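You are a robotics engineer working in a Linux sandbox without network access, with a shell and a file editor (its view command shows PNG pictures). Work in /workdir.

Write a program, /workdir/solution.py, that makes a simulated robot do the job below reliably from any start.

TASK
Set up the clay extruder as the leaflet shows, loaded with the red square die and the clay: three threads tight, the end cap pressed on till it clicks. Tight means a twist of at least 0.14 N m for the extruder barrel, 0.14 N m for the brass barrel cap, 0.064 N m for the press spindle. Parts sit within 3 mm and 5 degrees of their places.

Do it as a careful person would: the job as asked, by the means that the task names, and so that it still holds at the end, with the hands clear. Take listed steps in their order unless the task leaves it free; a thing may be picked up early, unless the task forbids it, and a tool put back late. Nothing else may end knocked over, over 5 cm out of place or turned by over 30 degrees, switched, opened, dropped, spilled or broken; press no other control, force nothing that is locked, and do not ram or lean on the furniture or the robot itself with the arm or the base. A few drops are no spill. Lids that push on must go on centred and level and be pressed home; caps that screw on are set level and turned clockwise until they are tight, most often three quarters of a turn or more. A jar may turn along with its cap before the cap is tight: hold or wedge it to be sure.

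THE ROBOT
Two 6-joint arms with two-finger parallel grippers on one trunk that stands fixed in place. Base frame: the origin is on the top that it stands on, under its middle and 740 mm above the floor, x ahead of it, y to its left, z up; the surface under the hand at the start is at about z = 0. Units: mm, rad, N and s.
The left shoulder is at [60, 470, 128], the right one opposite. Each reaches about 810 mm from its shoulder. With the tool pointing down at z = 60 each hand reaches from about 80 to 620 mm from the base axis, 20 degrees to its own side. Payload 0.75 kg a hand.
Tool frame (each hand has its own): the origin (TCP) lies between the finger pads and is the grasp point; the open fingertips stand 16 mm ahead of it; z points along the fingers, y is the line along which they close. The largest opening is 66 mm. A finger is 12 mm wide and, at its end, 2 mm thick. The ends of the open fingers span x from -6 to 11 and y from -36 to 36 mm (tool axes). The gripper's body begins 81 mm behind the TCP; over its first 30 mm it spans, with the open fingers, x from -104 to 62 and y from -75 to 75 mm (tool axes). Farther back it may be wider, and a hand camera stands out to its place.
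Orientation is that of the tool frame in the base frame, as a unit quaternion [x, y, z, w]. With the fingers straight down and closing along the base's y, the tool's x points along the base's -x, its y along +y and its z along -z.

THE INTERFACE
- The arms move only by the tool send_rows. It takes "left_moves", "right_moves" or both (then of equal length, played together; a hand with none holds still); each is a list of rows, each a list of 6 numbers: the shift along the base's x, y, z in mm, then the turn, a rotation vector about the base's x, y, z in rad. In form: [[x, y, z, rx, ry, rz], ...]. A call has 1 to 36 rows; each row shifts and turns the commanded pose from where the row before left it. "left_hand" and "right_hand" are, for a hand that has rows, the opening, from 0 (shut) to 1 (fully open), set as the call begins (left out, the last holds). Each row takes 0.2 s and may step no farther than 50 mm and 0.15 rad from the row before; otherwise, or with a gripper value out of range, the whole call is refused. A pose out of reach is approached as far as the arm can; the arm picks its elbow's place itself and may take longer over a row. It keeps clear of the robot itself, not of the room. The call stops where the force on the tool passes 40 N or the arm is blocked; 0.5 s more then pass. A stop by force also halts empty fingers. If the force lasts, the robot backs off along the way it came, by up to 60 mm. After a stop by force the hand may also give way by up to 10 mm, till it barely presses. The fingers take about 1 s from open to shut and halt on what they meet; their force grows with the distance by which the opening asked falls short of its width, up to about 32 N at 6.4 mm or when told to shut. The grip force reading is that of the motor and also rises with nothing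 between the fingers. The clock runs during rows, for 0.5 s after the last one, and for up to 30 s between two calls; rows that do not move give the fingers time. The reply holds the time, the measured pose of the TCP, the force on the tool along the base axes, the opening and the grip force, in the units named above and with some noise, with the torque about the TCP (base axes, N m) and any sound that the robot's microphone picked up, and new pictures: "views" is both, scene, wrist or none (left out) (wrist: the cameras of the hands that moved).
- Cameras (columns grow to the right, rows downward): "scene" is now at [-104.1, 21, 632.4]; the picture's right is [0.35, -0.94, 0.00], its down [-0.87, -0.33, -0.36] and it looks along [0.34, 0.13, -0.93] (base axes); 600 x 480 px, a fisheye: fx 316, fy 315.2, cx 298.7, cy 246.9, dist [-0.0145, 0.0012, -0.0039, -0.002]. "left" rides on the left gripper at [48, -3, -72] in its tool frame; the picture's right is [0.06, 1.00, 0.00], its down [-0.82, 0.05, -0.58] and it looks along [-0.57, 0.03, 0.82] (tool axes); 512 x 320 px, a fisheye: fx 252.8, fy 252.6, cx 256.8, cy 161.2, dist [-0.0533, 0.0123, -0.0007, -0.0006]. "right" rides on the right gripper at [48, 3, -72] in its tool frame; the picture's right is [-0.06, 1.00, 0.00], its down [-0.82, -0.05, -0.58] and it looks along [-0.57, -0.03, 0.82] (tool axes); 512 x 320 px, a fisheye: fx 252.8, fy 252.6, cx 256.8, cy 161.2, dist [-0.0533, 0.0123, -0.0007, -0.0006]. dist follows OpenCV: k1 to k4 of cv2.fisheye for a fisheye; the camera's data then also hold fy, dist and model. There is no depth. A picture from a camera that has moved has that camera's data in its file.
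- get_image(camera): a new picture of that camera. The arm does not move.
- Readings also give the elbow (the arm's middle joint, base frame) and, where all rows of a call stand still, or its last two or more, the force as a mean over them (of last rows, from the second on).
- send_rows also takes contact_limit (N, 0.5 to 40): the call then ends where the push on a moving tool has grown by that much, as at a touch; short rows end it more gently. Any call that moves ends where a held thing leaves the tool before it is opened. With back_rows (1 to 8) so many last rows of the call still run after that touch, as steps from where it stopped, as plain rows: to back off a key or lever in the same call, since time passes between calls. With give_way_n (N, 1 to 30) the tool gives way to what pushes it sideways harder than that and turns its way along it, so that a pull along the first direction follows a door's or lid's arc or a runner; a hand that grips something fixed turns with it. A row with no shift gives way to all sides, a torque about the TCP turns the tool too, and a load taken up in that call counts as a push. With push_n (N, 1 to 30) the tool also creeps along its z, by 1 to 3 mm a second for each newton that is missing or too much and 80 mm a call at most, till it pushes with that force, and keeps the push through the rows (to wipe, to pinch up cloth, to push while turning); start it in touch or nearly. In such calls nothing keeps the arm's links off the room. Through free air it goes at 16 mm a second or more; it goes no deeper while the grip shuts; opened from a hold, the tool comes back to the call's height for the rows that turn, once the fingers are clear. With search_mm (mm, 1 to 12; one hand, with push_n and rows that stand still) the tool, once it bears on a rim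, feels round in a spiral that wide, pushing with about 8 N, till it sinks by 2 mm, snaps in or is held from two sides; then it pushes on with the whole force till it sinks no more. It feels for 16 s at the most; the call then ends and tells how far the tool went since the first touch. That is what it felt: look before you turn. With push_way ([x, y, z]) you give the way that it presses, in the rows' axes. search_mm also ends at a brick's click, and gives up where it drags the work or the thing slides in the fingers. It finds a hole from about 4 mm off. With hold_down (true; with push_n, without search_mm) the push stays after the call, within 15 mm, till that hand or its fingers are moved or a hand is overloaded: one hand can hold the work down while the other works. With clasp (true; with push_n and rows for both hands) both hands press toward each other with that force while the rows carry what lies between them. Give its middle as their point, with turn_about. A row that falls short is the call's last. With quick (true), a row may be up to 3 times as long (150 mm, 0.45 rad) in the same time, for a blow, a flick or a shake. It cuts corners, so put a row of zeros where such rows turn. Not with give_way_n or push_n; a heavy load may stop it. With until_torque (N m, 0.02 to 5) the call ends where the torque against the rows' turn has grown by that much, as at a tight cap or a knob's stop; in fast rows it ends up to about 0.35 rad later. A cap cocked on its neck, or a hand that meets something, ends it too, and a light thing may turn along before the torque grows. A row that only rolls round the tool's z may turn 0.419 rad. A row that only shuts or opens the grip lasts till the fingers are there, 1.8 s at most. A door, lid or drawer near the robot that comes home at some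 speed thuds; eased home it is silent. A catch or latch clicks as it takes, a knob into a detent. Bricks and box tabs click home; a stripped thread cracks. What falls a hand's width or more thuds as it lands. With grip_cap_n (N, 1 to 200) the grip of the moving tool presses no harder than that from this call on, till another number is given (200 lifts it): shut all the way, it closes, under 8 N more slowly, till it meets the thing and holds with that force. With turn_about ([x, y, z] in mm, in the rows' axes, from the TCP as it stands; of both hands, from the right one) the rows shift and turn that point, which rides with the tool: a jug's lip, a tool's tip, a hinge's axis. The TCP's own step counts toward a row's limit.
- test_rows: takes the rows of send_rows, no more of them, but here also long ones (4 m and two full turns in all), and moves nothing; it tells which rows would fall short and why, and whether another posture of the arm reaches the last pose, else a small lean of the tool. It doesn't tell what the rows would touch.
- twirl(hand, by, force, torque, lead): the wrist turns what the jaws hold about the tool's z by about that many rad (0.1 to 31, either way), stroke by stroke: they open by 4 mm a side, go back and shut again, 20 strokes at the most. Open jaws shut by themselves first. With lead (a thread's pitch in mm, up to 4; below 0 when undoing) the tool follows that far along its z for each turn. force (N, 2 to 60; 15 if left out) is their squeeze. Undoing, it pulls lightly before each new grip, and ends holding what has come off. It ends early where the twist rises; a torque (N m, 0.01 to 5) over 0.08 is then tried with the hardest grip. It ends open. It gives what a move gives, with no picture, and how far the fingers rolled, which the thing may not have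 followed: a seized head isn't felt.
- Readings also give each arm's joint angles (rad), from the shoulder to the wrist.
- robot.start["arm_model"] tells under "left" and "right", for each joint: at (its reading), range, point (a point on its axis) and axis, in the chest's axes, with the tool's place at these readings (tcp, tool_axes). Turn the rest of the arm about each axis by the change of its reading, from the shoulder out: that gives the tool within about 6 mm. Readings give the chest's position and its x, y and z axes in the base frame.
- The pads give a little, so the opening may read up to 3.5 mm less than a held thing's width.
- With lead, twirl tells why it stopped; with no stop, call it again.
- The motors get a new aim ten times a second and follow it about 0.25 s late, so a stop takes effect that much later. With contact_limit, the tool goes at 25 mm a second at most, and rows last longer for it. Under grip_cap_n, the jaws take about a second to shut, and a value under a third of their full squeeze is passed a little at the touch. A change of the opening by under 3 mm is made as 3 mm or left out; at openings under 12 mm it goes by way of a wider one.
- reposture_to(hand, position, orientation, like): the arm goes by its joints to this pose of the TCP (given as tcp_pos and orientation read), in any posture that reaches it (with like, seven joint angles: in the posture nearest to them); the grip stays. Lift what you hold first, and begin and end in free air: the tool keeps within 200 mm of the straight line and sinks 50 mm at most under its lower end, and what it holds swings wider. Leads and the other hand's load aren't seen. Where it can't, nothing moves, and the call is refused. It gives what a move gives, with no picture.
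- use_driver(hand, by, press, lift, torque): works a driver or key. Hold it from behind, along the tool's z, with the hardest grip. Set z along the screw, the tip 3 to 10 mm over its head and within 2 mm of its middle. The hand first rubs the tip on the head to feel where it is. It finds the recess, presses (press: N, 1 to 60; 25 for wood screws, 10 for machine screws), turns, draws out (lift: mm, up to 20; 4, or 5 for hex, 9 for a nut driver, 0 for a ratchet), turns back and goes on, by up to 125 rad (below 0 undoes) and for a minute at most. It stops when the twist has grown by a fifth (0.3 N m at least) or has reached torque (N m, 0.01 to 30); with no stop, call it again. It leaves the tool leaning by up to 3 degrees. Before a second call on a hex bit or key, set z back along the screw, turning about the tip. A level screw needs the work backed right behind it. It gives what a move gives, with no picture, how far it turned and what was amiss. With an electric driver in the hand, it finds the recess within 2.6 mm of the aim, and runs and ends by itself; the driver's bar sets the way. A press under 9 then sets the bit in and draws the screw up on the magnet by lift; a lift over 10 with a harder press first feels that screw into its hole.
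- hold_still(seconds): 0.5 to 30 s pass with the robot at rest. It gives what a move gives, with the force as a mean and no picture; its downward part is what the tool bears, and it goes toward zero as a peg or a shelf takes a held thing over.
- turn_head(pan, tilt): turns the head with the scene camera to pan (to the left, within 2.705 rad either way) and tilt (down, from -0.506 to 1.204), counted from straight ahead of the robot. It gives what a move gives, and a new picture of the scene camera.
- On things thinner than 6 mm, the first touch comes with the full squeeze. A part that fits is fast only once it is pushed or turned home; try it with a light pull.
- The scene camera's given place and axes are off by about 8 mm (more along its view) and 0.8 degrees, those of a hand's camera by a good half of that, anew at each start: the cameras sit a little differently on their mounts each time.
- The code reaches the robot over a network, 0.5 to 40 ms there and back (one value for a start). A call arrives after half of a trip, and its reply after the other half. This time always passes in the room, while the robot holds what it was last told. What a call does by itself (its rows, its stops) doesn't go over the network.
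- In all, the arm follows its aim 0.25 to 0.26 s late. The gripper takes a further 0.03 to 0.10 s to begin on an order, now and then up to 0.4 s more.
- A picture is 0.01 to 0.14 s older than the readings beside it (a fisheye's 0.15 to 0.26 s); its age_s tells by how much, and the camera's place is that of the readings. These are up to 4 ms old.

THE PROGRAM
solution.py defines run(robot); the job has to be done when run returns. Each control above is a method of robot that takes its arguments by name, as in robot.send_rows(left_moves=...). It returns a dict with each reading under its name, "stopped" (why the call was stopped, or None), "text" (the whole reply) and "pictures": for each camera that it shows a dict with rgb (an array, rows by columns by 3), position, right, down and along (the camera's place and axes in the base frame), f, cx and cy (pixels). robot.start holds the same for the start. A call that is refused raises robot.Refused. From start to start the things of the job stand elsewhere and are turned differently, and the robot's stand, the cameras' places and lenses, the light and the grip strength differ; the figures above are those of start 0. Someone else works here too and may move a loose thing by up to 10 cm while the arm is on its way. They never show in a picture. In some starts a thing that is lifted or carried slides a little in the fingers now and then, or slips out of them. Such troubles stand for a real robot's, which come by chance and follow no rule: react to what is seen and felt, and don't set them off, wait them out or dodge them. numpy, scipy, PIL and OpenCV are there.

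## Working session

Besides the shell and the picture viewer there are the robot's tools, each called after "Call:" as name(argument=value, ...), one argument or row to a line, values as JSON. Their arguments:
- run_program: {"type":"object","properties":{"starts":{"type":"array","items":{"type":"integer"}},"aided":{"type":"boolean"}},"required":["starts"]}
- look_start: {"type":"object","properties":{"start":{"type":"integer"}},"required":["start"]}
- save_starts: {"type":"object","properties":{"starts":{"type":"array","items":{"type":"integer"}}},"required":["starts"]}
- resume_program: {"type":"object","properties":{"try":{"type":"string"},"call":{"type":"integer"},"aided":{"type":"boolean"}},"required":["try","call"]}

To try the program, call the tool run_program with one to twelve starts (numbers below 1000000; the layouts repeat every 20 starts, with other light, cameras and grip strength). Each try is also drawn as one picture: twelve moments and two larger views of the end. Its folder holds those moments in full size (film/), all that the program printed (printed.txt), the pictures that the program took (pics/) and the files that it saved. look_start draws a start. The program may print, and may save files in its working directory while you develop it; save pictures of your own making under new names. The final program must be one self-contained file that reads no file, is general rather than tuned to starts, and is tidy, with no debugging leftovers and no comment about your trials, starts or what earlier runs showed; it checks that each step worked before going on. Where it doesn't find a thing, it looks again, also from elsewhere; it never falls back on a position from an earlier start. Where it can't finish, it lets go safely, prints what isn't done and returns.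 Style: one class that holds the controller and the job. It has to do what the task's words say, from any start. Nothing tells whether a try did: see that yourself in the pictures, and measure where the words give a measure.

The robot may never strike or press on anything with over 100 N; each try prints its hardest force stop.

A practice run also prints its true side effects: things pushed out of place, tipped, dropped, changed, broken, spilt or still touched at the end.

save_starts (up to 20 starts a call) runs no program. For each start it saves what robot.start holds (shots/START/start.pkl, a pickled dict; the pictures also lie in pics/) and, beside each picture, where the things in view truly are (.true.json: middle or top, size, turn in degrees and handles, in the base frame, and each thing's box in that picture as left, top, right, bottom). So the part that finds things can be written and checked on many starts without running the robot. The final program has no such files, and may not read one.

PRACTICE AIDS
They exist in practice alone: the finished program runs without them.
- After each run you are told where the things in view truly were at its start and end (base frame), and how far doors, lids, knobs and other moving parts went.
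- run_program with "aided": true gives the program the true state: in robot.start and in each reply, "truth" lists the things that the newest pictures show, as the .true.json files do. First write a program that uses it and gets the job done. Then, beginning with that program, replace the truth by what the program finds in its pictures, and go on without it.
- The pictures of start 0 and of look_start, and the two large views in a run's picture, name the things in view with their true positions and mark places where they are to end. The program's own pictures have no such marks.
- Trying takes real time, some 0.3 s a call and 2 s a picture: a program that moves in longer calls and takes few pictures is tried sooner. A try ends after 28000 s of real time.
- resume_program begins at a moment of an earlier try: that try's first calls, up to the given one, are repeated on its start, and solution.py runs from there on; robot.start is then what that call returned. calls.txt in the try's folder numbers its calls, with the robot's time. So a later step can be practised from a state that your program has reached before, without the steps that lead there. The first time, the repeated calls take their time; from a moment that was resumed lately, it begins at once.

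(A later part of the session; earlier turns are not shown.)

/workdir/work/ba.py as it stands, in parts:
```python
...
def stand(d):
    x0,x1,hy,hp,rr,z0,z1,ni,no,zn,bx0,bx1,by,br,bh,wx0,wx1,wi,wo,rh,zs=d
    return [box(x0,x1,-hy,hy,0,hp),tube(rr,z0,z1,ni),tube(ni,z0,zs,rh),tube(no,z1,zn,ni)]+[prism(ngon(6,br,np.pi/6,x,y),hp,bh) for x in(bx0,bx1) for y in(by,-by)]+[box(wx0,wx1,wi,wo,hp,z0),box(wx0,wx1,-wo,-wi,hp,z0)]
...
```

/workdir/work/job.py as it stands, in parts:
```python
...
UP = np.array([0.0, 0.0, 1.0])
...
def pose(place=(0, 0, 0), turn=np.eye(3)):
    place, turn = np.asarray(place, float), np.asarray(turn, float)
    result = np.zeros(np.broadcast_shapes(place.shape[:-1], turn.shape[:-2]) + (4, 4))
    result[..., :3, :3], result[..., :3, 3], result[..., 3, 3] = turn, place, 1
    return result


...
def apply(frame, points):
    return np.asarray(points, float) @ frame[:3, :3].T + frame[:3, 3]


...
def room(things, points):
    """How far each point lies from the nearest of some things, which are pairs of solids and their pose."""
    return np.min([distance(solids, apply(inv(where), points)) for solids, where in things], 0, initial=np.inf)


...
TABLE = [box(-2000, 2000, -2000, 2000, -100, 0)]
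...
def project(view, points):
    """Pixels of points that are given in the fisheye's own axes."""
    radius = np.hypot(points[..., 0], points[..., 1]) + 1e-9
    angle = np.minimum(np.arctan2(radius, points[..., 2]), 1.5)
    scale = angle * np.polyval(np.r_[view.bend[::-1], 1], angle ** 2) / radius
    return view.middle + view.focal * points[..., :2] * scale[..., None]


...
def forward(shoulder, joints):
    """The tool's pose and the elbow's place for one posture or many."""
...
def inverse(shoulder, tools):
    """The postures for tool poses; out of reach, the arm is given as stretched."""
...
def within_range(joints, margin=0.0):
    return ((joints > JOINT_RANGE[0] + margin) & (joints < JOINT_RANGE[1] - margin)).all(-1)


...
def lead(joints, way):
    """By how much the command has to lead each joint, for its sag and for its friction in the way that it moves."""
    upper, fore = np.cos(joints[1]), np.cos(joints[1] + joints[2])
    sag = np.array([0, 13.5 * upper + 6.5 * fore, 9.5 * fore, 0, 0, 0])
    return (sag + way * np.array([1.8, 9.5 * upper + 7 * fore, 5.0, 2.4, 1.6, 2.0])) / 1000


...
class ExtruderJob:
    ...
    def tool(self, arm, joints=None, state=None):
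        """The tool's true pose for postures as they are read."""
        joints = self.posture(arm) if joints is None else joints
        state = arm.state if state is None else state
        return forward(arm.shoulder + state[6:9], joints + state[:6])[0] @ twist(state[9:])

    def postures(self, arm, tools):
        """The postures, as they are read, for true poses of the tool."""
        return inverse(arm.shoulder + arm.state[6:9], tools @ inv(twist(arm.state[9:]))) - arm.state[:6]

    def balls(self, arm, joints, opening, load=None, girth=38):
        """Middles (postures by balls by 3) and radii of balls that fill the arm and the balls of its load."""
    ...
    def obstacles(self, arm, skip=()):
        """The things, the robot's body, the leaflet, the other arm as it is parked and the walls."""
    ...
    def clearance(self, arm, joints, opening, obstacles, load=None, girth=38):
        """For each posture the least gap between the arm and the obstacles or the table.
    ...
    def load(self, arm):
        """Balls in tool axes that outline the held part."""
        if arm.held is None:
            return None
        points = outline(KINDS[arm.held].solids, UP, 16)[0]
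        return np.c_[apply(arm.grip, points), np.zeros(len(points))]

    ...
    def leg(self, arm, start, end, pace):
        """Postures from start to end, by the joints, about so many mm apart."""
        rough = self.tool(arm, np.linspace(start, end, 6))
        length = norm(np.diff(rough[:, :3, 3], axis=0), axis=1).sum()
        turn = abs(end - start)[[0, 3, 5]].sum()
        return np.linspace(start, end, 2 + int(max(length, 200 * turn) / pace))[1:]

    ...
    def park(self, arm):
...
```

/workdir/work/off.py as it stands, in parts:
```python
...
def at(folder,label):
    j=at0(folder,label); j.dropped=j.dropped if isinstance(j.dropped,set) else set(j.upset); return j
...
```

Call:
run_program(
  starts=[280,281,283,284,286,289,291,296],
  aided=true,
)

```text
start 280: the program ran to its end; ended at 2221 s after 1091 calls; force stops 0; side effects: none; picture: runs/048_start280/film.png
truly, at the start (base frame, mm): catch tray middle [354.0, 218.0, 9.0], turned -155.0 degrees; square die middle [488.0, 328.0, 9.0], turned -71.0 degrees; terracotta clay roll middle [33.0, 147.0, 25.0], turned 127.0 degrees; piston middle [124.0, 51.0, 16.0], turned -53.0 degrees; hand wheel middle [221.0, -119.0, 7.0], turned -129.0 degrees; extruder barrel middle [344.0, 399.0, 44.0], turned 6.0 degrees; brass barrel cap middle [275.0, 95.0, 18.0], turned 75.0 degrees; press spindle middle [322.0, -168.0, 51.0], turned -82.0 degrees; end cap middle [205.0, -241.0, 8.0], turned 87.0 degrees; spindle block middle [322.0, -168.0, 16.0], turned -82.0 degrees; round die middle [250.0, 180.0, 9.0], turned -90.0 degrees; triangle die middle [250.0, 320.0, 9.0], turned -90.0 degrees; leaflet middle [610.0, 28.0, 133.0], turned -93.0 degrees
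truly, at the end (base frame, mm): catch tray middle [320.0, -21.0, 17.0], turned -90.0 degrees; hand wheel middle [350.0, -20.0, 235.0], turned 169.0 degrees; extruder barrel middle [350.0, -20.0, 104.0], turned 145.0 degrees; brass barrel cap middle [350.0, -20.0, 157.0], turned 139.0 degrees; press spindle middle [350.0, -20.0, 207.0], turned -13.0 degrees; end cap middle [324.0, 136.0, 10.0], turned 149.0 degrees; round die middle [250.0, 180.0, 9.0], turned -90.0 degrees; triangle die middle [250.0, 320.0, 9.0], turned -90.0 degrees; leaflet middle [610.0, 28.0, 133.0], turned -93.0 degrees; spindle block middle [322.0, -169.0, 16.0], turned -82.0 degrees
Not done: end cap.

start 281: the program ran to its end; ended at 2268 s after 1150 calls; force stops 0; side effects: none; picture: runs/048_start281/film.png
truly, at the start (base frame, mm): catch tray middle [144.0, 117.0, 9.0], turned 73.0 degrees; square die middle [208.0, -134.0, 9.0], turned -69.0 degrees; terracotta clay roll middle [415.0, 202.0, 25.0], turned -61.0 degrees; piston middle [442.0, 136.0, 16.0], turned 45.0 degrees; hand wheel middle [483.0, -290.0, 7.0], turned 161.0 degrees; extruder barrel middle [341.0, 272.0, 44.0], turned 76.0 degrees; brass barrel cap middle [147.0, -333.0, 18.0], turned 125.0 degrees; press spindle middle [445.0, -102.0, 51.0], turned -84.0 degrees; end cap middle [126.0, -131.0, 8.0], turned -121.0 degrees; round die middle [250.0, 180.0, 9.0], turned -90.0 degrees; spindle block middle [445.0, -102.0, 16.0], turned -84.0 degrees; leaflet middle [626.0, 91.0, 133.0], turned -91.0 degrees; triangle die middle [250.0, 320.0, 9.0], turned -90.0 degrees
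truly, at the end (base frame, mm): catch tray middle [320.0, -21.0, 17.0], turned 90.0 degrees; hand wheel middle [350.0, -20.0, 235.0], turned 31.0 degrees; extruder barrel middle [350.0, -20.0, 104.0], turned -176.0 degrees; brass barrel cap middle [350.0, -20.0, 157.0], turned 160.0 degrees; press spindle middle [350.0, -20.0, 207.0], turned -88.0 degrees; end cap middle [350.0, -20.0, 250.0], turned -67.0 degrees; triangle die middle [250.0, 320.0, 9.0], turned -90.0 degrees; round die middle [250.0, 180.0, 9.0], turned -90.0 degrees; spindle block middle [449.0, -102.0, 16.0], turned -79.0 degrees
The extruder is set up.

start 283: the program ran to its end; ended at 2755 s after 1220 calls; force stops 0; side effects: none; picture: runs/048_start283/film.png
truly, at the start (base frame, mm): catch tray middle [188.0, 175.0, 9.0], turned 18.0 degrees; square die middle [391.0, 212.0, 9.0], turned -61.0 degrees; terracotta clay roll middle [454.0, 61.0, 25.0], turned 78.0 degrees; piston middle [169.0, -59.0, 16.0], turned 50.0 degrees; hand wheel middle [490.0, -275.0, 7.0], turned -99.0 degrees; extruder barrel middle [455.0, 408.0, 44.0], turned 38.0 degrees; brass barrel cap middle [141.0, -322.0, 18.0], turned -40.0 degrees; press spindle middle [400.0, -35.0, 51.0], turned -120.0 degrees; end cap middle [436.0, -165.0, 8.0], turned -2.0 degrees; spindle block middle [400.0, -35.0, 16.0], turned -120.0 degrees; round die middle [250.0, 280.0, 9.0], turned -90.0 degrees; leaflet middle [639.0, 128.0, 133.0], turned -88.0 degrees
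truly, at the end (base frame, mm): catch tray middle [320.0, 79.0, 17.0], turned 90.0 degrees; hand wheel middle [350.0, 79.0, 235.0], turned 1.0 degrees; extruder barrel middle [350.0, 80.0, 104.0], turned 70.0 degrees; brass barrel cap middle [350.0, 80.0, 157.0], turned 81.0 degrees; press spindle middle [350.0, 80.0, 207.0], turned 60.0 degrees; end cap middle [350.0, 80.0, 250.0], turned -174.0 degrees; triangle die middle [250.0, 420.0, 9.0], turned -90.0 degrees; round die middle [250.0, 280.0, 9.0], turned -90.0 degrees; spindle block middle [399.0, -36.0, 16.0], turned -119.0 degrees
The extruder is set up.

start 284: the program ran to its end; ended at 2004 s after 980 calls; force stops 0; side effects: none; picture: runs/048_start284/film.png
truly, at the start (base frame, mm): catch tray middle [285.0, 173.0, 9.0], turned 17.0 degrees; square die middle [377.0, 194.0, 9.0], turned -54.0 degrees; terracotta clay roll middle [459.0, 300.0, 25.0], turned 59.0 degrees; piston middle [407.0, 96.0, 16.0], turned 14.0 degrees; hand wheel middle [350.0, -329.0, 7.0], turned -8.0 degrees; extruder barrel middle [43.0, 106.0, 44.0], turned 166.0 degrees; brass barrel cap middle [134.0, -65.0, 18.0], turned 89.0 degrees; press spindle middle [250.0, -147.0, 51.0], turned -109.0 degrees; end cap middle [114.0, -291.0, 8.0], turned 61.0 degrees; spindle block middle [250.0, -147.0, 16.0], turned -109.0 degrees; round die middle [200.0, 180.0, 9.0], turned -90.0 degrees; leaflet middle [608.0, 5.0, 133.0], turned -88.0 degrees; triangle die middle [200.0, 320.0, 9.0], turned -90.0 degrees
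truly, at the end (base frame, mm): catch tray middle [270.0, -21.0, 17.0], turned -89.0 degrees; hand wheel middle [300.0, -19.0, 235.0], turned 41.0 degrees; extruder barrel middle [300.0, -20.0, 104.0], turned -142.0 degrees; brass barrel cap middle [300.0, -20.0, 157.0], turned -10.0 degrees; press spindle middle [300.0, -20.0, 207.0], turned 40.0 degrees; end cap middle [300.0, -20.0, 250.0], turned 44.0 degrees; triangle die middle [200.0, 320.0, 9.0], turned -90.0 degrees; round die middle [200.0, 180.0, 9.0], turned -90.0 degrees; spindle block middle [250.0, -145.0, 16.0], turned -107.0 degrees; celadon glaze jar middle [660.0, 480.0, 43.0], turned -110.0 degrees
The extruder is set up.

start 286: the program ran to its end; ended at 1885 s after 909 calls; force stops 0; side effects: none; picture: runs/048_start286/film.png
truly, at the start (base frame, mm): catch tray middle [339.0, 213.0, 9.0], turned 167.0 degrees; square die middle [193.0, 384.0, 9.0], turned 63.0 degrees; terracotta clay roll middle [237.0, 296.0, 25.0], turned -158.0 degrees; piston middle [95.0, -214.0, 16.0], turned -163.0 degrees; hand wheel middle [199.0, -371.0, 7.0], turned 172.0 degrees; extruder barrel middle [400.0, 18.0, 44.0], turned -86.0 degrees; brass barrel cap middle [235.0, 105.0, 18.0], turned -162.0 degrees; press spindle middle [237.0, -160.0, 51.0], turned -93.0 degrees; end cap middle [230.0, -242.0, 8.0], turned -150.0 degrees; spindle block middle [237.0, -160.0, 16.0], turned -93.0 degrees; round die middle [150.0, 180.0, 9.0], turned -90.0 degrees; leaflet middle [554.0, 16.0, 133.0], turned -92.0 degrees; triangle die middle [150.0, 320.0, 9.0], turned -90.0 degrees
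truly, at the end (base frame, mm): catch tray middle [220.0, -19.0, 17.0], turned -90.0 degrees; hand wheel middle [250.0, -19.0, 235.0], turned -141.0 degrees; extruder barrel middle [250.0, -20.0, 104.0], turned 35.0 degrees; brass barrel cap middle [250.0, -20.0, 157.0], turned -92.0 degrees; press spindle middle [250.0, -20.0, 207.0], turned 38.0 degrees; end cap middle [250.0, -20.0, 250.0], turned -75.0 degrees; triangle die middle [150.0, 320.0, 9.0], turned -90.0 degrees; spindle block middle [237.0, -161.0, 16.0], turned -93.0 degrees; round die middle [150.0, 180.0, 9.0], turned -90.0 degrees; celadon glaze jar middle [610.0, 480.0, 43.0], turned -110.0 degrees
The extruder is set up.

start 289: the program ran to its end; ended at 2204 s after 1046 calls; force stops 0; side effects: none; picture: runs/048_start289/film.png
truly, at the start (base frame, mm): catch tray middle [359.0, 196.0, 9.0], turned -113.0 degrees; square die middle [255.0, 424.0, 9.0], turned 168.0 degrees; terracotta clay roll middle [114.0, 295.0, 25.0], turned 95.0 degrees; piston middle [136.0, 184.0, 16.0], turned 70.0 degrees; hand wheel middle [335.0, -240.0, 7.0], turned 127.0 degrees; extruder barrel middle [405.0, -74.0, 44.0], turned 157.0 degrees; brass barrel cap middle [112.0, 46.0, 18.0], turned 95.0 degrees; press spindle middle [237.0, -155.0, 51.0], turned -110.0 degrees; end cap middle [232.0, -228.0, 8.0], turned -55.0 degrees; spindle block middle [237.0, -155.0, 16.0], turned -110.0 degrees; round die middle [200.0, 230.0, 9.0], turned -90.0 degrees; leaflet middle [577.0, -66.0, 133.0], turned -93.0 degrees; triangle die middle [200.0, 370.0, 9.0], turned -90.0 degrees
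truly, at the end (base frame, mm): catch tray middle [270.0, 31.0, 17.0], turned 90.0 degrees; hand wheel middle [300.0, 30.0, 235.0], turned 171.0 degrees; extruder barrel middle [300.0, 30.0, 104.0], turned 150.0 degrees; brass barrel cap middle [300.0, 30.0, 157.0], turned -165.0 degrees; press spindle middle [300.0, 30.0, 207.0], turned -68.0 degrees; end cap middle [300.0, 30.0, 250.0], turned -8.0 degrees; triangle die middle [200.0, 370.0, 9.0], turned -90.0 degrees; round die middle [203.0, 232.0, 9.0], turned -89.0 degrees; spindle block middle [237.0, -155.0, 16.0], turned -110.0 degrees
The extruder is set up.

start 291: the program ran to its end; ended at 1933 s after 953 calls; force stops 0; side effects: none; picture: runs/048_start291/film.png
truly, at the start (base frame, mm): catch tray middle [353.0, 241.0, 9.0], turned 28.0 degrees; square die middle [-24.0, 240.0, 9.0], turned 99.0 degrees; terracotta clay roll middle [246.0, 207.0, 25.0], turned 28.0 degrees; piston middle [104.0, -8.0, 16.0], turned -1.0 degrees; hand wheel middle [253.0, -281.0, 7.0], turned 177.0 degrees; extruder barrel middle [363.0, 75.0, 44.0], turned 175.0 degrees; brass barrel cap middle [97.0, -231.0, 18.0], turned -121.0 degrees; press spindle middle [302.0, -98.0, 51.0], turned -102.0 degrees; end cap middle [278.0, -12.0, 8.0], turned 173.0 degrees; spindle block middle [302.0, -98.0, 16.0], turned -102.0 degrees; leaflet middle [530.0, 61.0, 133.0], turned -88.0 degrees; round die middle [150.0, 280.0, 9.0], turned -90.0 degrees; triangle die middle [150.0, 420.0, 9.0], turned -90.0 degrees
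truly, at the end (base frame, mm): catch tray middle [220.0, 79.0, 17.0], turned -90.0 degrees; hand wheel middle [253.0, -281.0, 7.0], turned 177.0 degrees; extruder barrel middle [250.0, 80.0, 104.0], turned -149.0 degrees; brass barrel cap middle [250.0, 80.0, 157.0], turned -47.0 degrees; press spindle middle [298.0, -122.0, 77.0], turned -37.0 degrees; end cap middle [278.0, -12.0, 8.0], turned 173.0 degrees; triangle die middle [150.0, 420.0, 9.0], turned -90.0 degrees; round die middle [150.0, 280.0, 9.0], turned -90.0 degrees; spindle block middle [296.0, -117.0, 16.0], turned -98.0 degrees; celadon glaze jar middle [610.0, 580.0, 43.0], turned -110.0 degrees; leaflet middle [534.0, 60.0, 133.0], turned -88.0 degrees
Not done: spindle, wheel, end cap.

start 296: the program ran to its end; ended at 646 s after 326 calls; force stops 0; side effects: none; picture: runs/048_start296/film.png
truly, at the start (base frame, mm): catch tray middle [132.0, -1.0, 9.0], turned -6.0 degrees; square die middle [498.0, 105.0, 9.0], turned -171.0 degrees; terracotta clay roll middle [320.0, 211.0, 25.0], turned -53.0 degrees; piston middle [339.0, -371.0, 16.0], turned -75.0 degrees; hand wheel middle [258.0, -234.0, 7.0], turned 161.0 degrees; extruder barrel middle [443.0, 241.0, 44.0], turned 93.0 degrees; brass barrel cap middle [158.0, -266.0, 18.0], turned -102.0 degrees; press spindle middle [263.0, -125.0, 51.0], turned -99.0 degrees; end cap middle [206.0, 47.0, 8.0], turned 148.0 degrees; round die middle [250.0, 180.0, 9.0], turned -90.0 degrees; spindle block middle [263.0, -125.0, 16.0], turned -99.0 degrees; triangle die middle [250.0, 320.0, 9.0], turned -90.0 degrees; leaflet middle [644.0, -73.0, 133.0], turned -88.0 degrees
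truly, at the end (base frame, mm): catch tray middle [320.0, -21.0, 17.0], turned -90.0 degrees; square die middle [350.0, -20.0, 73.0], turned -179.0 degrees; terracotta clay roll middle [320.0, 211.0, 25.0], turned -53.0 degrees; piston middle [339.0, -371.0, 16.0], turned -75.0 degrees; hand wheel middle [258.0, -234.0, 7.0], turned 161.0 degrees; extruder barrel middle [443.0, 241.0, 44.0], turned 93.0 degrees; brass barrel cap middle [158.0, -266.0, 18.0], turned -102.0 degrees; press spindle middle [263.0, -125.0, 51.0], turned -99.0 degrees; end cap middle [206.0, 47.0, 8.0], turned 148.0 degrees; triangle die middle [250.0, 320.0, 9.0], turned -90.0 degrees; round die middle [250.0, 180.0, 9.0], turned -90.0 degrees; spindle block middle [263.0, -125.0, 16.0], turned -99.0 degrees
Not done: die, barrel, clay, piston, cap, spindle, wheel, end cap.
```

```bash
cd /workdir/work && f() { grep -E "SETBACK|DROP|UPSET|EXAM|Trace|TOOK|LOWER|INSPECT|SLID" ../runs/048_start$1/log.txt | awk -v n=$2 '{k=substr($1,2)+0; if(k>=n) print}' | sed -E 's/array//g; s/ F\[[^]]*\] T\[[^]]*\]//; s/; the commanded pose[^<]*/ /; s/([0-9])\.[0-9]+/\1/g; s/[][(),]/ /g; s/ +/ /g; s/SETBACK //; s/advance advance/adv/; s/ stand .*//' | cut -c1-135 | head -$3; }; echo == 296; f 296 80 40; echo == 291; grep -E "DROP spindle" ../runs/048_start291/log.txt;  echo == 280; grep -E "DROP end" ../runs/048_start280/log.txt
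```

```text
== 296
 81 dropped on purpose < adv deliver bring carry hover travel glide
 88 UPSET tray 220 -47 9. 0 22 truth 218 -28 15 -66 5 0 30 
 91 EXAM tray 220 -43 15 6 23 truth 218 -28 15 -66 5 0 30 
 103 TOOK tray right fit at 222 -44 6. tilt 0 yaw 23 open 48 grip 26 219 -28 15 -66 5 0 30 
 122 INSPECT tray 0 -0 -0. 0 0. 0 truth 320 -21 17 -90 0 8 26
 138 TOOK die left fit at 502 88 -0. tilt 0 yaw 9 open 34 grip 32 498 105 9 -171 0 0 18 
 141 DROP die at 460 35 62 
 144 dropped on purpose < adv deliver bring carry hover travel glide
 151 UPSET die 453 44 9. 0 0 truth 449 62 9 -172 0 0 18 
 154 EXAM die 453 45 9. 0 4 truth 449 62 9 -172 0 0 18 
 173 TOOK die left fit at 452 44 0. tilt 0 yaw 8 open 34 grip 32 449 62 9 -172 0 0 18 
 195 LOWER die True 11 0 -0 61 lean 0 open 34 grip 32 351 -21 70 -180 1 60 79 
 213 INSPECT die -0. -0 -10. 0 -0 41 truth 350 -20 73 -179 13 58 87
 213 the die cannot be gripped where it stands < adv pick take take choose
 220 the die cannot be gripped where it stands < adv pick take take choose
 226 the die cannot be gripped where it stands < adv pick take take choose
 232 the die cannot be gripped where it stands < adv pick take take choose
 238 the die cannot be gripped where it stands < adv pick take take choose
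 244 the die cannot be gripped where it stands < adv pick take take choose
 250 the die cannot be gripped where it stands < adv pick take take choose
 256 the die cannot be gripped where it stands < adv pick take take choose
 262 the die cannot be gripped where it stands < adv pick take take choose
 268 the die cannot be gripped where it stands < adv pick take take choose
 274 the die cannot be gripped where it stands < adv pick take take choose
 280 the die cannot be gripped where it stands < adv pick take take choose
 286 the die cannot be gripped where it stands < adv pick take take choose
 292 the die cannot be gripped where it stands < adv pick take take choose
 298 the die cannot be gripped where it stands < adv pick take take choose
 304 the die cannot be gripped where it stands < adv pick take take choose
 310 the die cannot be gripped where it stands < adv pick take take choose
 316 the die cannot be gripped where it stands < adv pick take take choose
== 291
[676] DROP spindle at [307.4 -78.2  74.2]
== 280
[965] DROP end cap at [ 293.7 -118.7  173. ]
```

```bash
cd /workdir/work && awk '{k=substr($1,2)+0; if(k>=183 && k<=213) print}' ../runs/048_start296/log.txt | sed -E 's/ +/ /g' | cut -c1-170; ls ../runs/048_start296/pics | grep -E "^(19|2[0-3])[0-9]_(left|right).png" | tr '\n' ' '
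```

```text
[183] go l glide 3 at [354. -37.5 98.6] err [ 0.3 0.2 -0.1] dq [-1 0 -1 4 -1 -1]
[184] fit 184_1 guess found 0.90 merit 0.75 moved [-0.1 0.2 0.3] [-0. -0. 0.]
[184] fit 184_2 guess found 0.91 merit 0.76 moved [-0.1 0.2 0.3] [-0. -0.1 0. ]
[184] GRIP die est-true [ 3.5 -16.7 0.8] lean 0.4 true 1 at [ 0.2 0.3 73.8]
[184] fit 184_3 sight_stand found 0.77 merit 0.61 moved [-0. 0.2 -0.1] [0. 0. 0.]
[185] go l glide 2 at [352.3 -36.9 94. ] err [-1.5 0.8 -1.5] dq [ -2 4 -12 0 -5 -1]
[186] go l glide 3 at [354.3 -37.6 92.6] err [ 0.7 0.2 -1.6] dq [ 1 -4 3 0 1 2]
[187] go l glide 1 at [354.2 -39. 98. ] err [ 0.6 -1.1 2.7] dq [ 0 -1 11 -1 5 1]
[188] go l glide 1 at [354.3 -38.7 92.6] err [ 0.8 -0.8 -2.1] dq [ 1 -1 -5 0 -12 1]
[189] go l glide 1 at [352.8 -37.4 96.5] err [-0.9 0.4 1. ] dq [ 0 -3 9 -3 14 -3]
[190] go l glide 3 at [355.1 -37.9 102.3] err [ 1.2 -0.2 5.7] dq [ 0 12 -3 4 -6 -1]
[191] go l glide 1 at [353. -36.9 91.2] err [-1.1 0.7 -4.2] dq [ 0 -2 -9 -2 -5 5]
[192] go l glide 1 at [354. -36.5 94.7] err [ 0.1 1.2 -0.8] dq [ 1 1 -3 2 1 0]
[193] go l descend 7 at [353.4 -36.8 89.9] err [-0.4 0.9 0.9] dq [ 1 5 -6 -1 -1 -2]
[194] go l descend 8 at [354.4 -38.3 86.8] err [ 0.6 -0.6 4.8] dq [ 0 0 16 0 14 -3]
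[195] fit 195_1 guess found 0.86 merit 0.72 moved [-0.1 0.4 0.7] [-0.1 -0.2 -0.1]
[195] fit 195_2 guess found 0.88 merit 0.75 moved [0.1 0.1 0.5] [-0.3 -0.7 0.1]
[195] GRIP die est-true [ 3. -16.6 0.9] lean 0.2 true 1 at [ 0.7 -0.6 61.9]
[195] LOWER die True 11 [ 0.7 -0.6 61.9] lean 0 F[-0.2 0.9 8.7] T[0.15, 0.18, -0.02] open 34.8 grip 32.6 ([351.0, -21.0, 70.0], -180.0, 1, [60.0, 79.0])
[196] go l relax 1 at [354.7 -38.9 92.1] err [ 0.3 -0.6 5.3] dq [ 0 1 15 -1 14 1]
[198] go l glide 5 at [356.8 -41.7 133.7] err [ 1.4 -2. 7.1] dq [ 0 -3 28 2 14 -7]
[199] go l glide 3 at [322.5 11.7 144.7] err [ 0.1 3.8 -4.1] dq [ 5 10 -30 -2 -16 3]
[201] fit 201_1 sight_stand found 0.81 merit 0.63 moved [-0.1 -0.1 -0. ] [-0. 0.1 0. ]
[201] fit 201_2 measure found 0.33 merit 0.27 moved [-0.3 -0.1 -1.1] [ 0. -0.3 -0.9]
[202] go l glide 19 at [226.9 -62. 130. ] err [-1.7 1.1 -3.5] dq [-2 -1 -8 -4 -1 -2]
[203] fit 203_1 sight_stand found 0.80 merit 0.61 moved [-0.1 -0.7 -0.6] [-0.2 0.1 -0. ]
[203] fit 203_2 measure found 0.44 merit 0.31 moved [0. 0. 1.9] [-0.3 -0. 0.2]
[203] fit 203_3 measure found 0.47 merit 0.31 moved [-0. -0. 0.3] [-0.2 -0.1 0.2]
[205] go l glide 38 at [430.6 70.2 130.6] err [ 0.6 2.9 -3. ] dq [ 3 2 -11 6 -4 4]
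[206] fit 206_1 sight_stand found 0.80 merit 0.57 moved [ 0.4 -0.1 -0.2] [-0. -0.1 0. ]
[206] fit 206_2 measure found 0.36 merit 0.26 moved [-0.3 0.4 0.6] [-0.1 -0.3 0.6]
[207] go l glide 19 at [301.5 399. 239. ] err [ 1.5 -1. -1. ] dq [-2 -6 1 0 -4 1]
[208] go r glide 13 at [325.4 -79.3 140.1] err [ 0.2 0. -0.6] dq [-2 -5 6 3 7 -6]
[209] fit 209_1 sight_stand found 0.85 merit 0.65 moved [-0. -0.1 0.3] [-0. 0. 0.]
[209] fit 209_2 measure found 0.43 merit 0.26 moved [0.1 0.1 3.9] [-0.4 -0.1 0.8]
[209] fit 209_3 measure found 0.46 merit 0.30 moved [ 0. -0. 0.3] [-0.4 -0.2 0.3]
[210] go r glide 13 at [327.4 -15.9 150.7] err [ 0.5 0.5 -0.6] dq [ -1 -16 27 2 20 -2]
[211] fit 211_1 sight_stand found 0.83 merit 0.64 moved [-0.9 0.8 0.3] [0.2 0.1 0. ]
[211] fit 211_2 measure found 0.22 merit 0.21 moved [-0. 0.2 -0.1] [-0.3 -0.1 0.4]
[212] go r glide 31 at [ 452. -184.2 149.9] err [ 0.3 -0. -1.9] dq [ 2 -1 -2 -8 -5 -1]
[213] fit 213_1 sight_stand found 0.83 merit 0.62 moved [0.2 0.6 0.4] [ 0.1 0. -0. ]
[213] fit 213_2 measure found 0.48 merit 0.28 moved [ 0. -0.2 -9.3] [ 0.5 0.2 -0. ]
[213] fit 213_3 measure found 0.51 merit 0.34 moved [-0.1 -0.1 -0.8] [ 0.2 -0.2 -0. ]
[213] INSPECT die [ -0. -0.2 -10. ] [ 0.8 -0.1 41.3] truth ([350.0, -20.0, 73.0], -179.0, 13, [58.0, 87.0]) stand [353.4 -37. ]
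[213] CHECKPOINT 213
[213] ADVANCE die t 424.2
[213] SETBACK the die cannot be gripped where it stands < advance advance pick take take choose
190_left.png 204_left.png 206_left.png 208_left.png 214_left.png 225_left.png 232_left.png 234_left.png 238_left.png 
```

```bash
cd /workdir/work && python3 - <<'E'
import pickle,cv2,numpy as np
from job import *
ims=[]
for n in ('0195_1','0201_2','0203_2','0206_2','0209_2','0213_2'):
    d=pickle.load(open(f'/workdir/runs/048_start296/f{n}.pkl','rb')); v=Record(focal=d['focal'],middle=d['middle'],bend=d['bend'])
    c=project(v,apply(d['prior'],np.array((0,0,12.)))).astype(int); h=65
    x0,y0=np.clip(c-h,0,(512-2*h,320-2*h)); im=(255*(d['rgb'][:,:,::-1]/255.)**.75).astype(np.uint8)[y0:y0+2*h,x0:x0+2*h]
    ims.append(cv2.putText(cv2.resize(im,None,fx=3.4,fy=3.4,interpolation=cv2.INTER_CUBIC),n,(5,20),0,.6,(255,255,0),2))
cv2.imwrite('a.png',np.vstack([np.hstack(ims[:3]),np.hstack(ims[3:])]))
E
```

```text
(no output)
```

View /workdir/work/a.png

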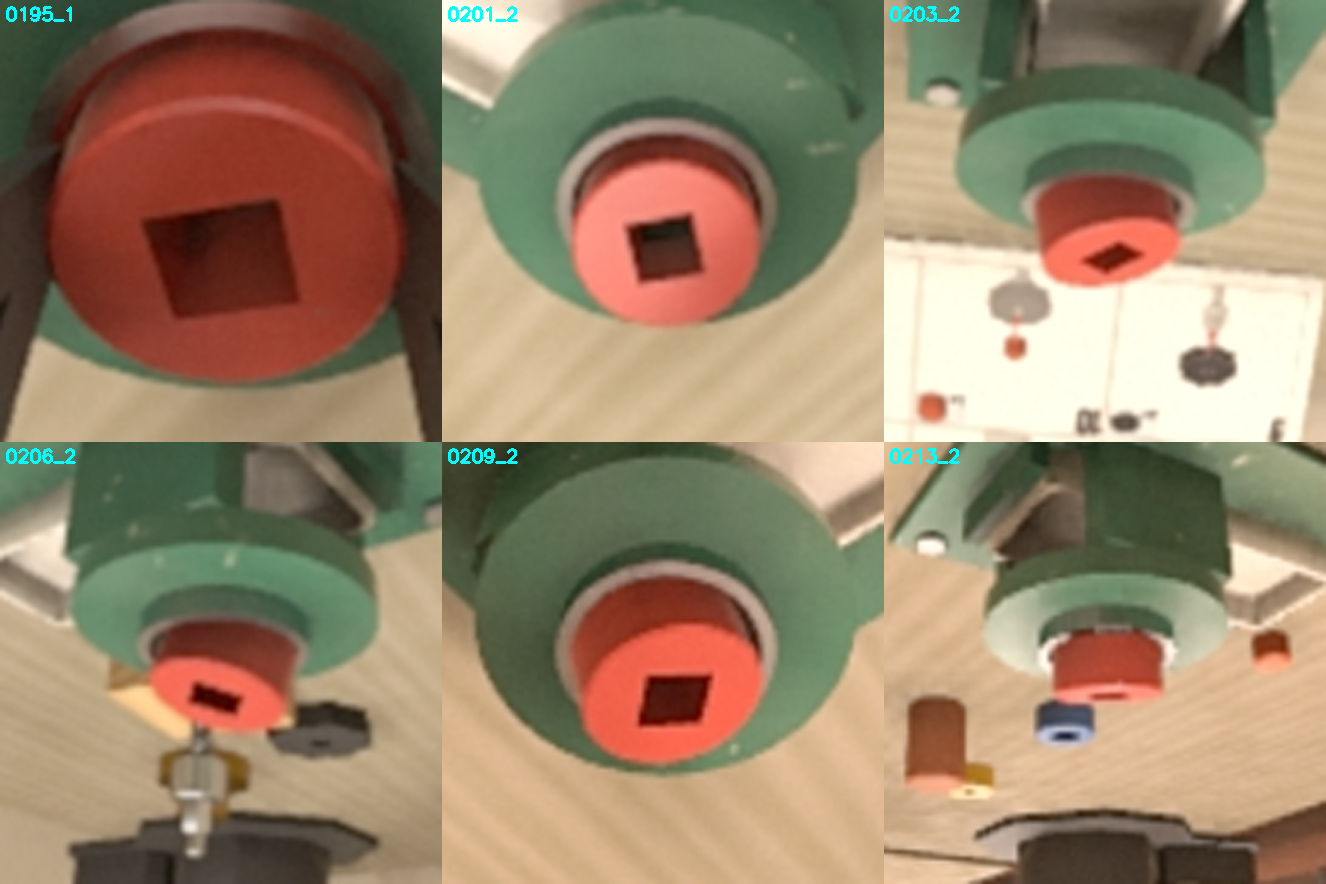

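```bash
cd /workdir/work && cat ../runs/04[3478]_start*/log.txt | grep -E "go . relax" | sed -E 's/.*err \[([^]]*)\].*/\1/' | python3 -c "
import sys,numpy as np
a=np.array([[float(x) for x in l.split()] for l in sys.stdin]); print(len(a),np.percentile(a[:,2],[1,10,50,90,97,99,100]),np.percentile(np.hypot(a[:,0],a[:,1]),[50,90,99,100]))"
cat > lg <<'E'
#!/bin/bash
# lg folder from count
grep -E "${P:-SETBACK|DROP|UPSET|EXAM|Trace|TOOK|LOWER|INSPECT|SLID}" ../runs/$1/log.txt | awk -v n=$2 '{k=substr($1,2)+0; if(k>=n) print}' | sed -E 's/array//g; s/ F\[[^]]*\] T\[[^]]*\]//; s/; the commanded pose[^<]*/ /; s/([0-9])\.[0-9]*/\1/g; s/[][(),]/ /g; s/ +/ /g; s/SETBACK //; s/advance advance/adv/; s/ stand [-0-9 ]*$//' | awk '{k=$0; sub(/^ *[0-9]+ /,"",k); if(!(k in seen)) print; seen[k]=1}' | cut -c1-135 | head -$3
E
chmod +x lg; echo == 291; ./lg 048_start291 670 30; echo == 280; ./lg 048_start280 960 30
```

```text
1273 [-1.228 -0.1    0.     0.2    1.1    2.612  9.4  ] [0.14142136 0.72111026 2.00639398 4.52216762]
== 291
 673 TOOK spindle left fit at 308 -95 6 tilt 0 yaw -15 open 20 grip 33 301 -101 51 -104 1 6 95 
 676 DROP spindle at 307 -78 74 
 679 dropped on purpose < adv deliver bring carry hover travel glide
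 686 UPSET spindle 304 -114 50 0 -8 truth 309 -32 10 178 83 -9 29 
 690 the spindle is not seen in its block < adv pick take take examine
 697 UPSET spindle 328 -9 10 84 -123 truth 309 -32 10 178 83 -9 29 
 699 EXAM spindle 317 -27 10 84 63 truth 309 -32 10 178 83 -9 29 
 711 TOOK spindle right fit at 296 -66 5 tilt 0 yaw 62 open 20 grip 32 308 -31 10 172 85 -7 28 
 720 the block is not where it was < adv deliver set_aside
 755 the block is not where it was < take_stock free_hand set_aside
 902 the block is not where it was < tidy take_stock free_hand set_aside
 931 the block is not where it was < <lambda> free_hand set_aside
== 280
 962 TOOK end cap right fit at 216 -241 0 tilt 0 yaw -0 open 18 grip 28 206 -240 8 87 0 0 15 
 965 DROP end cap at 293 -118 173 
 968 dropped on purpose < adv deliver bring carry hover travel glide
 975 UPSET end cap 264 -104 10 90 -110 truth 256 -102 8 14 180 0 15 
 978 EXAM end cap 266 -102 7 180 -90 truth 256 -102 8 14 180 0 15 
 993 TOOK end cap right fit at 266 -102 15 tilt 0 yaw -90 open 18 grip 29 256 -102 8 14 180 0 15 
 997 SLID end cap 0 -0 0 0 -2 0 323 140 47 157 115 33 61 
 1003 LOWER end cap True 1 -23 155 14 lean 114 open 18 grip 28 328 142 11 156 117 -3 25 
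 1006 the right arm has no free way < adv identify identify look_round park travel
 1010 the right arm has no free way < take_stock park travel
 1079 the right arm has no free way < tidy take_stock park travel
 1091 the right arm has no free way < <lambda> park travel
```

```bash
cd /workdir/work && awk '{k=substr($1,2)+0; if(k>=994 && k<=1012) print}' ../runs/048_start280/log.txt | grep -v " fit " | sed -E 's/ +/ /g' | cut -c1-130; ls ../runs/048_start280/ck_* | sed 's/.*ck_//' | sort -n | tail -3; awk '{k=substr($1,2)+0; if(k>=712 && k<=724) print}' ../runs/048_start291/log.txt | sed -E 's/ +/ /g' | cut -c1-130; grep -E "^\[68[0-9]\]|^\[69[0-9]\]" ../runs/048_start291/log.txt | grep -E "measure " | cut -c1-120; cat show_fit.py
```

```text
[994] go r glide 5 at [ 266. -111. 40.] err [-0.8 -1. -2.6] dq [ 1 -3 -4 -3 -4 -5]
[996] go r glide 38 at [333.4 134.8 58.5] err [-4. -0.7 -4.1] dq [ 7 2 -16 -14 -9 14]
[997] SLID end cap [ 0.1 -0.1 0. ] [ 0.1 -2.6 0. ] ([323.0, 140.0, 47.0], 157.0, 115, [33.0, 61.0])
[997] GRIP end cap est-true [11.8 -0.7 -0.2] lean 112.6 true 115 at [-29.6 153.2 49.7]
[998] go r glide 5 at [335. 135.1 31.2] err [-2.5 -0.8 -2.9] dq [ 3 2 -13 -2 -10 2]
[999] GRIP end cap est-true [12.5 -0.5 0.1] lean 114.9 true 118 at [-26.8 153.5 23.4]
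[1000] go r glide 3 at [339.2 136.5 33.6] err [1.9 0.6 0.8] dq [-2 -5 14 4 12 -3]
[1001] go r glide 3 at [337.4 136. 32.5] err [-0.1 0.1 0.1] dq [ 0 0 1 2 1 -3]
[1002] GRIP end cap est-true [12.8 -0.8 0.2] lean 115.0 true 118 at [-24.5 154.3 24.5]
[1003] go r descend 12 at [338.4 136.7 22.2] err [0.8 0.8 3.5] dq [ 1 5 -3 -14 -8 18]
[1003] LOWER end cap True 1 [-23.5 155. 14.2] lean 114 F[-1.1 -3. 3.9] T[-0.12, 0.07, -0.04] open 18.6 grip 28.8 ([328.0, 142.0, 1
[1004] go r relax 1 at [338.7 137.5 22.9] err [0.3 0.8 0.6] dq [ 0 0 0 -1 -6 3]
[1006] go r glide 5 at [338.1 138. 56.4] err [-0.1 0.3 -2.8] dq [ 1 -5 0 -8 -4 14]
[1006] CHECKPOINT 1006
[1006] ADVANCE end cap t 2129.0
[1006] SETBACK the right arm has no free way < advance advance identify identify look_round park travel
[1007] go l relax 1 at [306.7 395.8 247.2] err [ 0.6 -0.3 -0.2] dq [ 0 -2 1 0 -1 -4]
[1009] go r relax 1 at [337.7 138.7 58.4] err [-0.5 0.2 0.4] dq [ 0 1 -2 4 -2 -5]
[1010] SETBACK the right arm has no free way < take_stock park travel
[1011] go l relax 1 at [307.2 395.1 248.6] err [ 0.2 -0.5 0.9] dq [-2 -1 4 0 3 -2]
945.pkl
975.pkl
1006.pkl
[712] go r glide 8 at [323.4 -14.3 62.1] err [-0.6 -1.2 -3.9] dq [ 0 -1 -12 0 -10 -6]
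[713] go r glide 32 at [ 314.8 -118.5 129.4] err [ 1. -0. -3.6] dq [ 0 -10 9 -8 1 5]
[714] fit 714_1 guess found 0.60 merit 0.45 moved [ 0.2 -0. 0.1] [ 0.1 0. -0. ]
[714] fit 714_2 guess found 0.64 merit 0.48 moved [-0.3 -1. 0.3] [-0.9 0.7 0.2]
[714] GRIP spindle est-true [ 8.4 5.5 -0.7] lean 0.5 true 1 at [ 46.5 -201.4 68. ]
[714] fit 714_3 sight_stand found 0.81 merit 0.59 moved [-0.3 -0.4 -1.1] [-0.2 -0.1 0.1]
[715] go r glide 5 at [ 312.1 -119. 105.4] err [-1.7 -0.6 0.9] dq [ -1 10 -16 2 -7 -5]
[716] fit 716_1 guess found 0.58 merit 0.41 moved [ 0.1 -0.1 0. ] [-0.2 0. 0. ]
[716] fit 716_2 guess found 0.64 merit 0.43 moved [-0.7 -0. 0.1] [-0.1 0.9 0.1]
[716] GRIP spindle est-true [ 7.9 5.7 -0.6] lean 0.2 true 1 at [ 44.1 -200.7 44.1]
[716] fit 716_3 sight_stand found 0.78 merit 0.56 moved [-0.2 -0. -0.2] [-0. -0. 0.1]
[717] go r glide 3 at [ 312.4 -118.7 100.1] err [-0.5 -0.5 -1.9] dq [ 1 -5 3 -5 4 -3]
[718] go r glide 1 at [ 314.5 -117.9 103.4] err [0.5 0.5 0.4] dq [ 0 0 2 1 -1 1]
[719] fit 719_1 guess found 0.63 merit 0.44 moved [ 0.2 -0.6 0.1] [-0.5 0. 0. ]
[719] fit 719_2 guess found 0.62 merit 0.44 moved [-0.2 -0.7 0.2] [-0.5 0.4 0.1]
[719] GRIP spindle est-true [ 8.4 5.9 -0.3] lean 0.5 true 1 at [ 46.8 -199.4 42.4]
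[719] fit 719_3 sight_stand found 0.80 merit 0.54 moved [-0. -0. -0.1] [-0. -0. 0.]
[720] fit 720_1 guess found 0.60 merit 0.43 moved [ 0.3 -0. 0.1] [-0. 0. 0.]
[720] fit 720_2 guess found 0.62 merit 0.42 moved [ 1.1 -0.1 0.8] [-0.1 0.1 0.1]
[720] GRIP spindle est-true [ 8.5 5.9 -0.2] lean 0.6 true 1 at [ 46.9 -199.3 42.5]
[720] fit 720_3 measure found 0.00 merit 0.00 moved [0. 0. 0.] [-0. 0. -0.]
[720] SETBACK the block is not where it was < advance advance deliver set_aside
[721] go l relax 1 at [298.5 401.6 244.5] err [0. 0. 0.] dq [0 0 0 0 0 0]
[723] go r relax 1 at [ 314.8 -117.6 103.6] err [0.1 0.1 0.1] dq [ 0 -1 2 0 1 2]
[723] CHECKPOINT 723
[723] ADVANCE spindle t 1601.0
[724] go r glide 7 at [ 313.2 -118.1 129.5] err [-0.6 0.2 -3.5] dq [ 1 -1 -4 -10 -9 -5]
[690]  fit 690_2 measure found 1.00 merit 0.98 moved [-0.6  3.7 -0. ] [0.  0.  0.6]
[690]  fit 690_12 measure found 0.26 merit 0.15 moved [-0.2  0.  -0. ] [-0.1  0.2 -0.3]
import sys,pickle,numpy as np,cv2
sys.path.insert(0,'/workdir/work')
import job
from job import *
def load(path):
    d=pickle.load(open(path,'rb')); return d
def tile(path,half=70,scale=4,both=True):
    d=load(path); v=Record(focal=d['focal'],middle=d['middle'],bend=d['bend'],mask=np.unpackbits(d['mask'])[:320*512].reshape(320,512))
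    pts=np.vstack([outline(d['solids'],inv(d['frame'])[:3,3],1.0)[0]])
    px=project(v,apply(d['frame'],pts)); c=px.mean(0).astype(int)
    x0,y0=np.clip(c-half,0,(512-2*half,320-2*half))
    im=(255*(d['rgb'][:,:,::-1]/255.)**.75).astype(np.uint8)[y0:y0+2*half,x0:x0+2*half]
    im=cv2.resize(im,None,fx=scale,fy=scale,interpolation=cv2.INTER_CUBIC); o=im.copy()
    for u,w in (px-(x0,y0)+.5)*scale:
        if 0<=u<o.shape[1] and 0<=w<o.shape[0]: o[int(w),int(u)]=(255,255,0)
    cv2.putText(o,f"{path[-12:]} {d['name']} {d['found']:.2f}",(5,18),0,.55,(0,255,0),1)
    return np.vstack([im,o]) if both else o
if __name__=='__main__':
    cv2.imwrite('a.png',np.hstack([tile(p,55,4) for p in sys.argv[1:]]))
```

```bash
cd /workdir/work && export OMP_NUM_THREADS=1 OPENBLAS_NUM_THREADS=1 && cat > t_way.py <<'E'
from off import *
def setq(j,a,q,op=32):
    P=forward(a.shoulder,q)[0]; j.reply[a.name+'_tcp_pos']=P[:3,3]; j.reply[a.name+'_orientation']=Rotation.from_matrix(P[:3,:3]).as_quat(); j.reply[a.name+'_opening']=op
if __name__=='__main__':
    j=at('048_start280',1006); a=j.arms[1]; q=inverse(a.shoulder,a.command); q=q-lead(q,a.way)-a.bias; setq(j,a,q)
    np.set_printoptions(precision=2); print(q,j.tool(a)[:3,3],j.tool(a)[:3,2],j.stand[:3,3]); np.set_printoptions(precision=0)
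    obs=j.obstacles(a)+[(TABLE,pose())]
    m,r=j.balls(a,q,32,None,22); g=room(obs,m)-r; print(g.min(),g[0].argmin(),len(r))
    for h in (35,80,130,190,250):
        for i in (0,70,140,220,-90):
            T=j.tool(a); inw=np.r_[a.shoulder[:2]-T[:2,3],0]; inw/=norm(inw)
            v=j.postures(a,pose(h*UP+i*inw)@T); p=j.leg(a,q,v,20); print(h,i,bool(within_range(v)),'%.0f'%j.clearance(a,p,32,obs,None,22).min(),end=' | ')
        print()
    j.glide=lambda arm,path:print('path',len(path),j.clearance(a,path,32,obs,None,22).min())
    t=time.time(); j.park(a); print(time.time()-t)
E
python3 t_way.py 2>&1 | tail -12
```

```text
190 0 False 16 | 190 70 True -6 | 190 140 True -10 | 190 220 True -11 | 190 -90 False 20 | 
250 0 False 17 | 250 70 True 3 | 250 140 True -9 | 250 220 True -10 | 250 -90 False 18 | 
Traceback (most recent call last):
  File "/workdir/work/t_way.py", line 15, in <module>
    t=time.time(); j.park(a); print(time.time()-t)
                   ~~~~~~^^^
  File "/workdir/work/job.py", line 1081, in park
    self.travel(arm, goal)
    ~~~~~~~~~~~^^^^^^^^^^^
  File "/workdir/work/job.py", line 1074, in travel
    raise RuntimeError(f'the {arm.name} arm has no free way')
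RuntimeError: the right arm has no free way
```

```bash
cd /workdir/work && export OMP_NUM_THREADS=1 OPENBLAS_NUM_THREADS=1 && python3 t_way.py 2>&1 | head -6; python3 -c "
import cv2,glob
fs=sorted(glob.glob('/workdir/runs/048_start280/film/*'))[-3:]; print(fs)
im=cv2.imread(fs[0]); print(im.shape); cv2.imwrite('a.png',im)"
```

```text
[ 1.15  0.61 -0.95 -0.12  0.56  0.23] [338.09 137.97  56.46] [ 0.33  0.57 -0.75] [360.85 -20.14   0.  ]
15.01831949056119 31 55
35 0 True 12 | 35 70 True -13 | 35 140 False -13 | 35 220 False -13 | 35 -90 False 33 | 
80 0 True 13 | 80 70 True -11 | 80 140 True -10 | 80 220 True -11 | 80 -90 False 29 | 
130 0 True 14 | 130 70 True -11 | 130 140 True -11 | 130 220 True -7 | 130 -90 False 24 | 
190 0 False 16 | 190 70 True -6 | 190 140 True -10 | 190 220 True -11 | 190 -90 False 20 | 
['/workdir/runs/048_start280/film/09_1899s.png', '/workdir/runs/048_start280/film/10_2040s.png', '/workdir/runs/048_start280/film/11_2221s.png']
(400, 640, 3)
```

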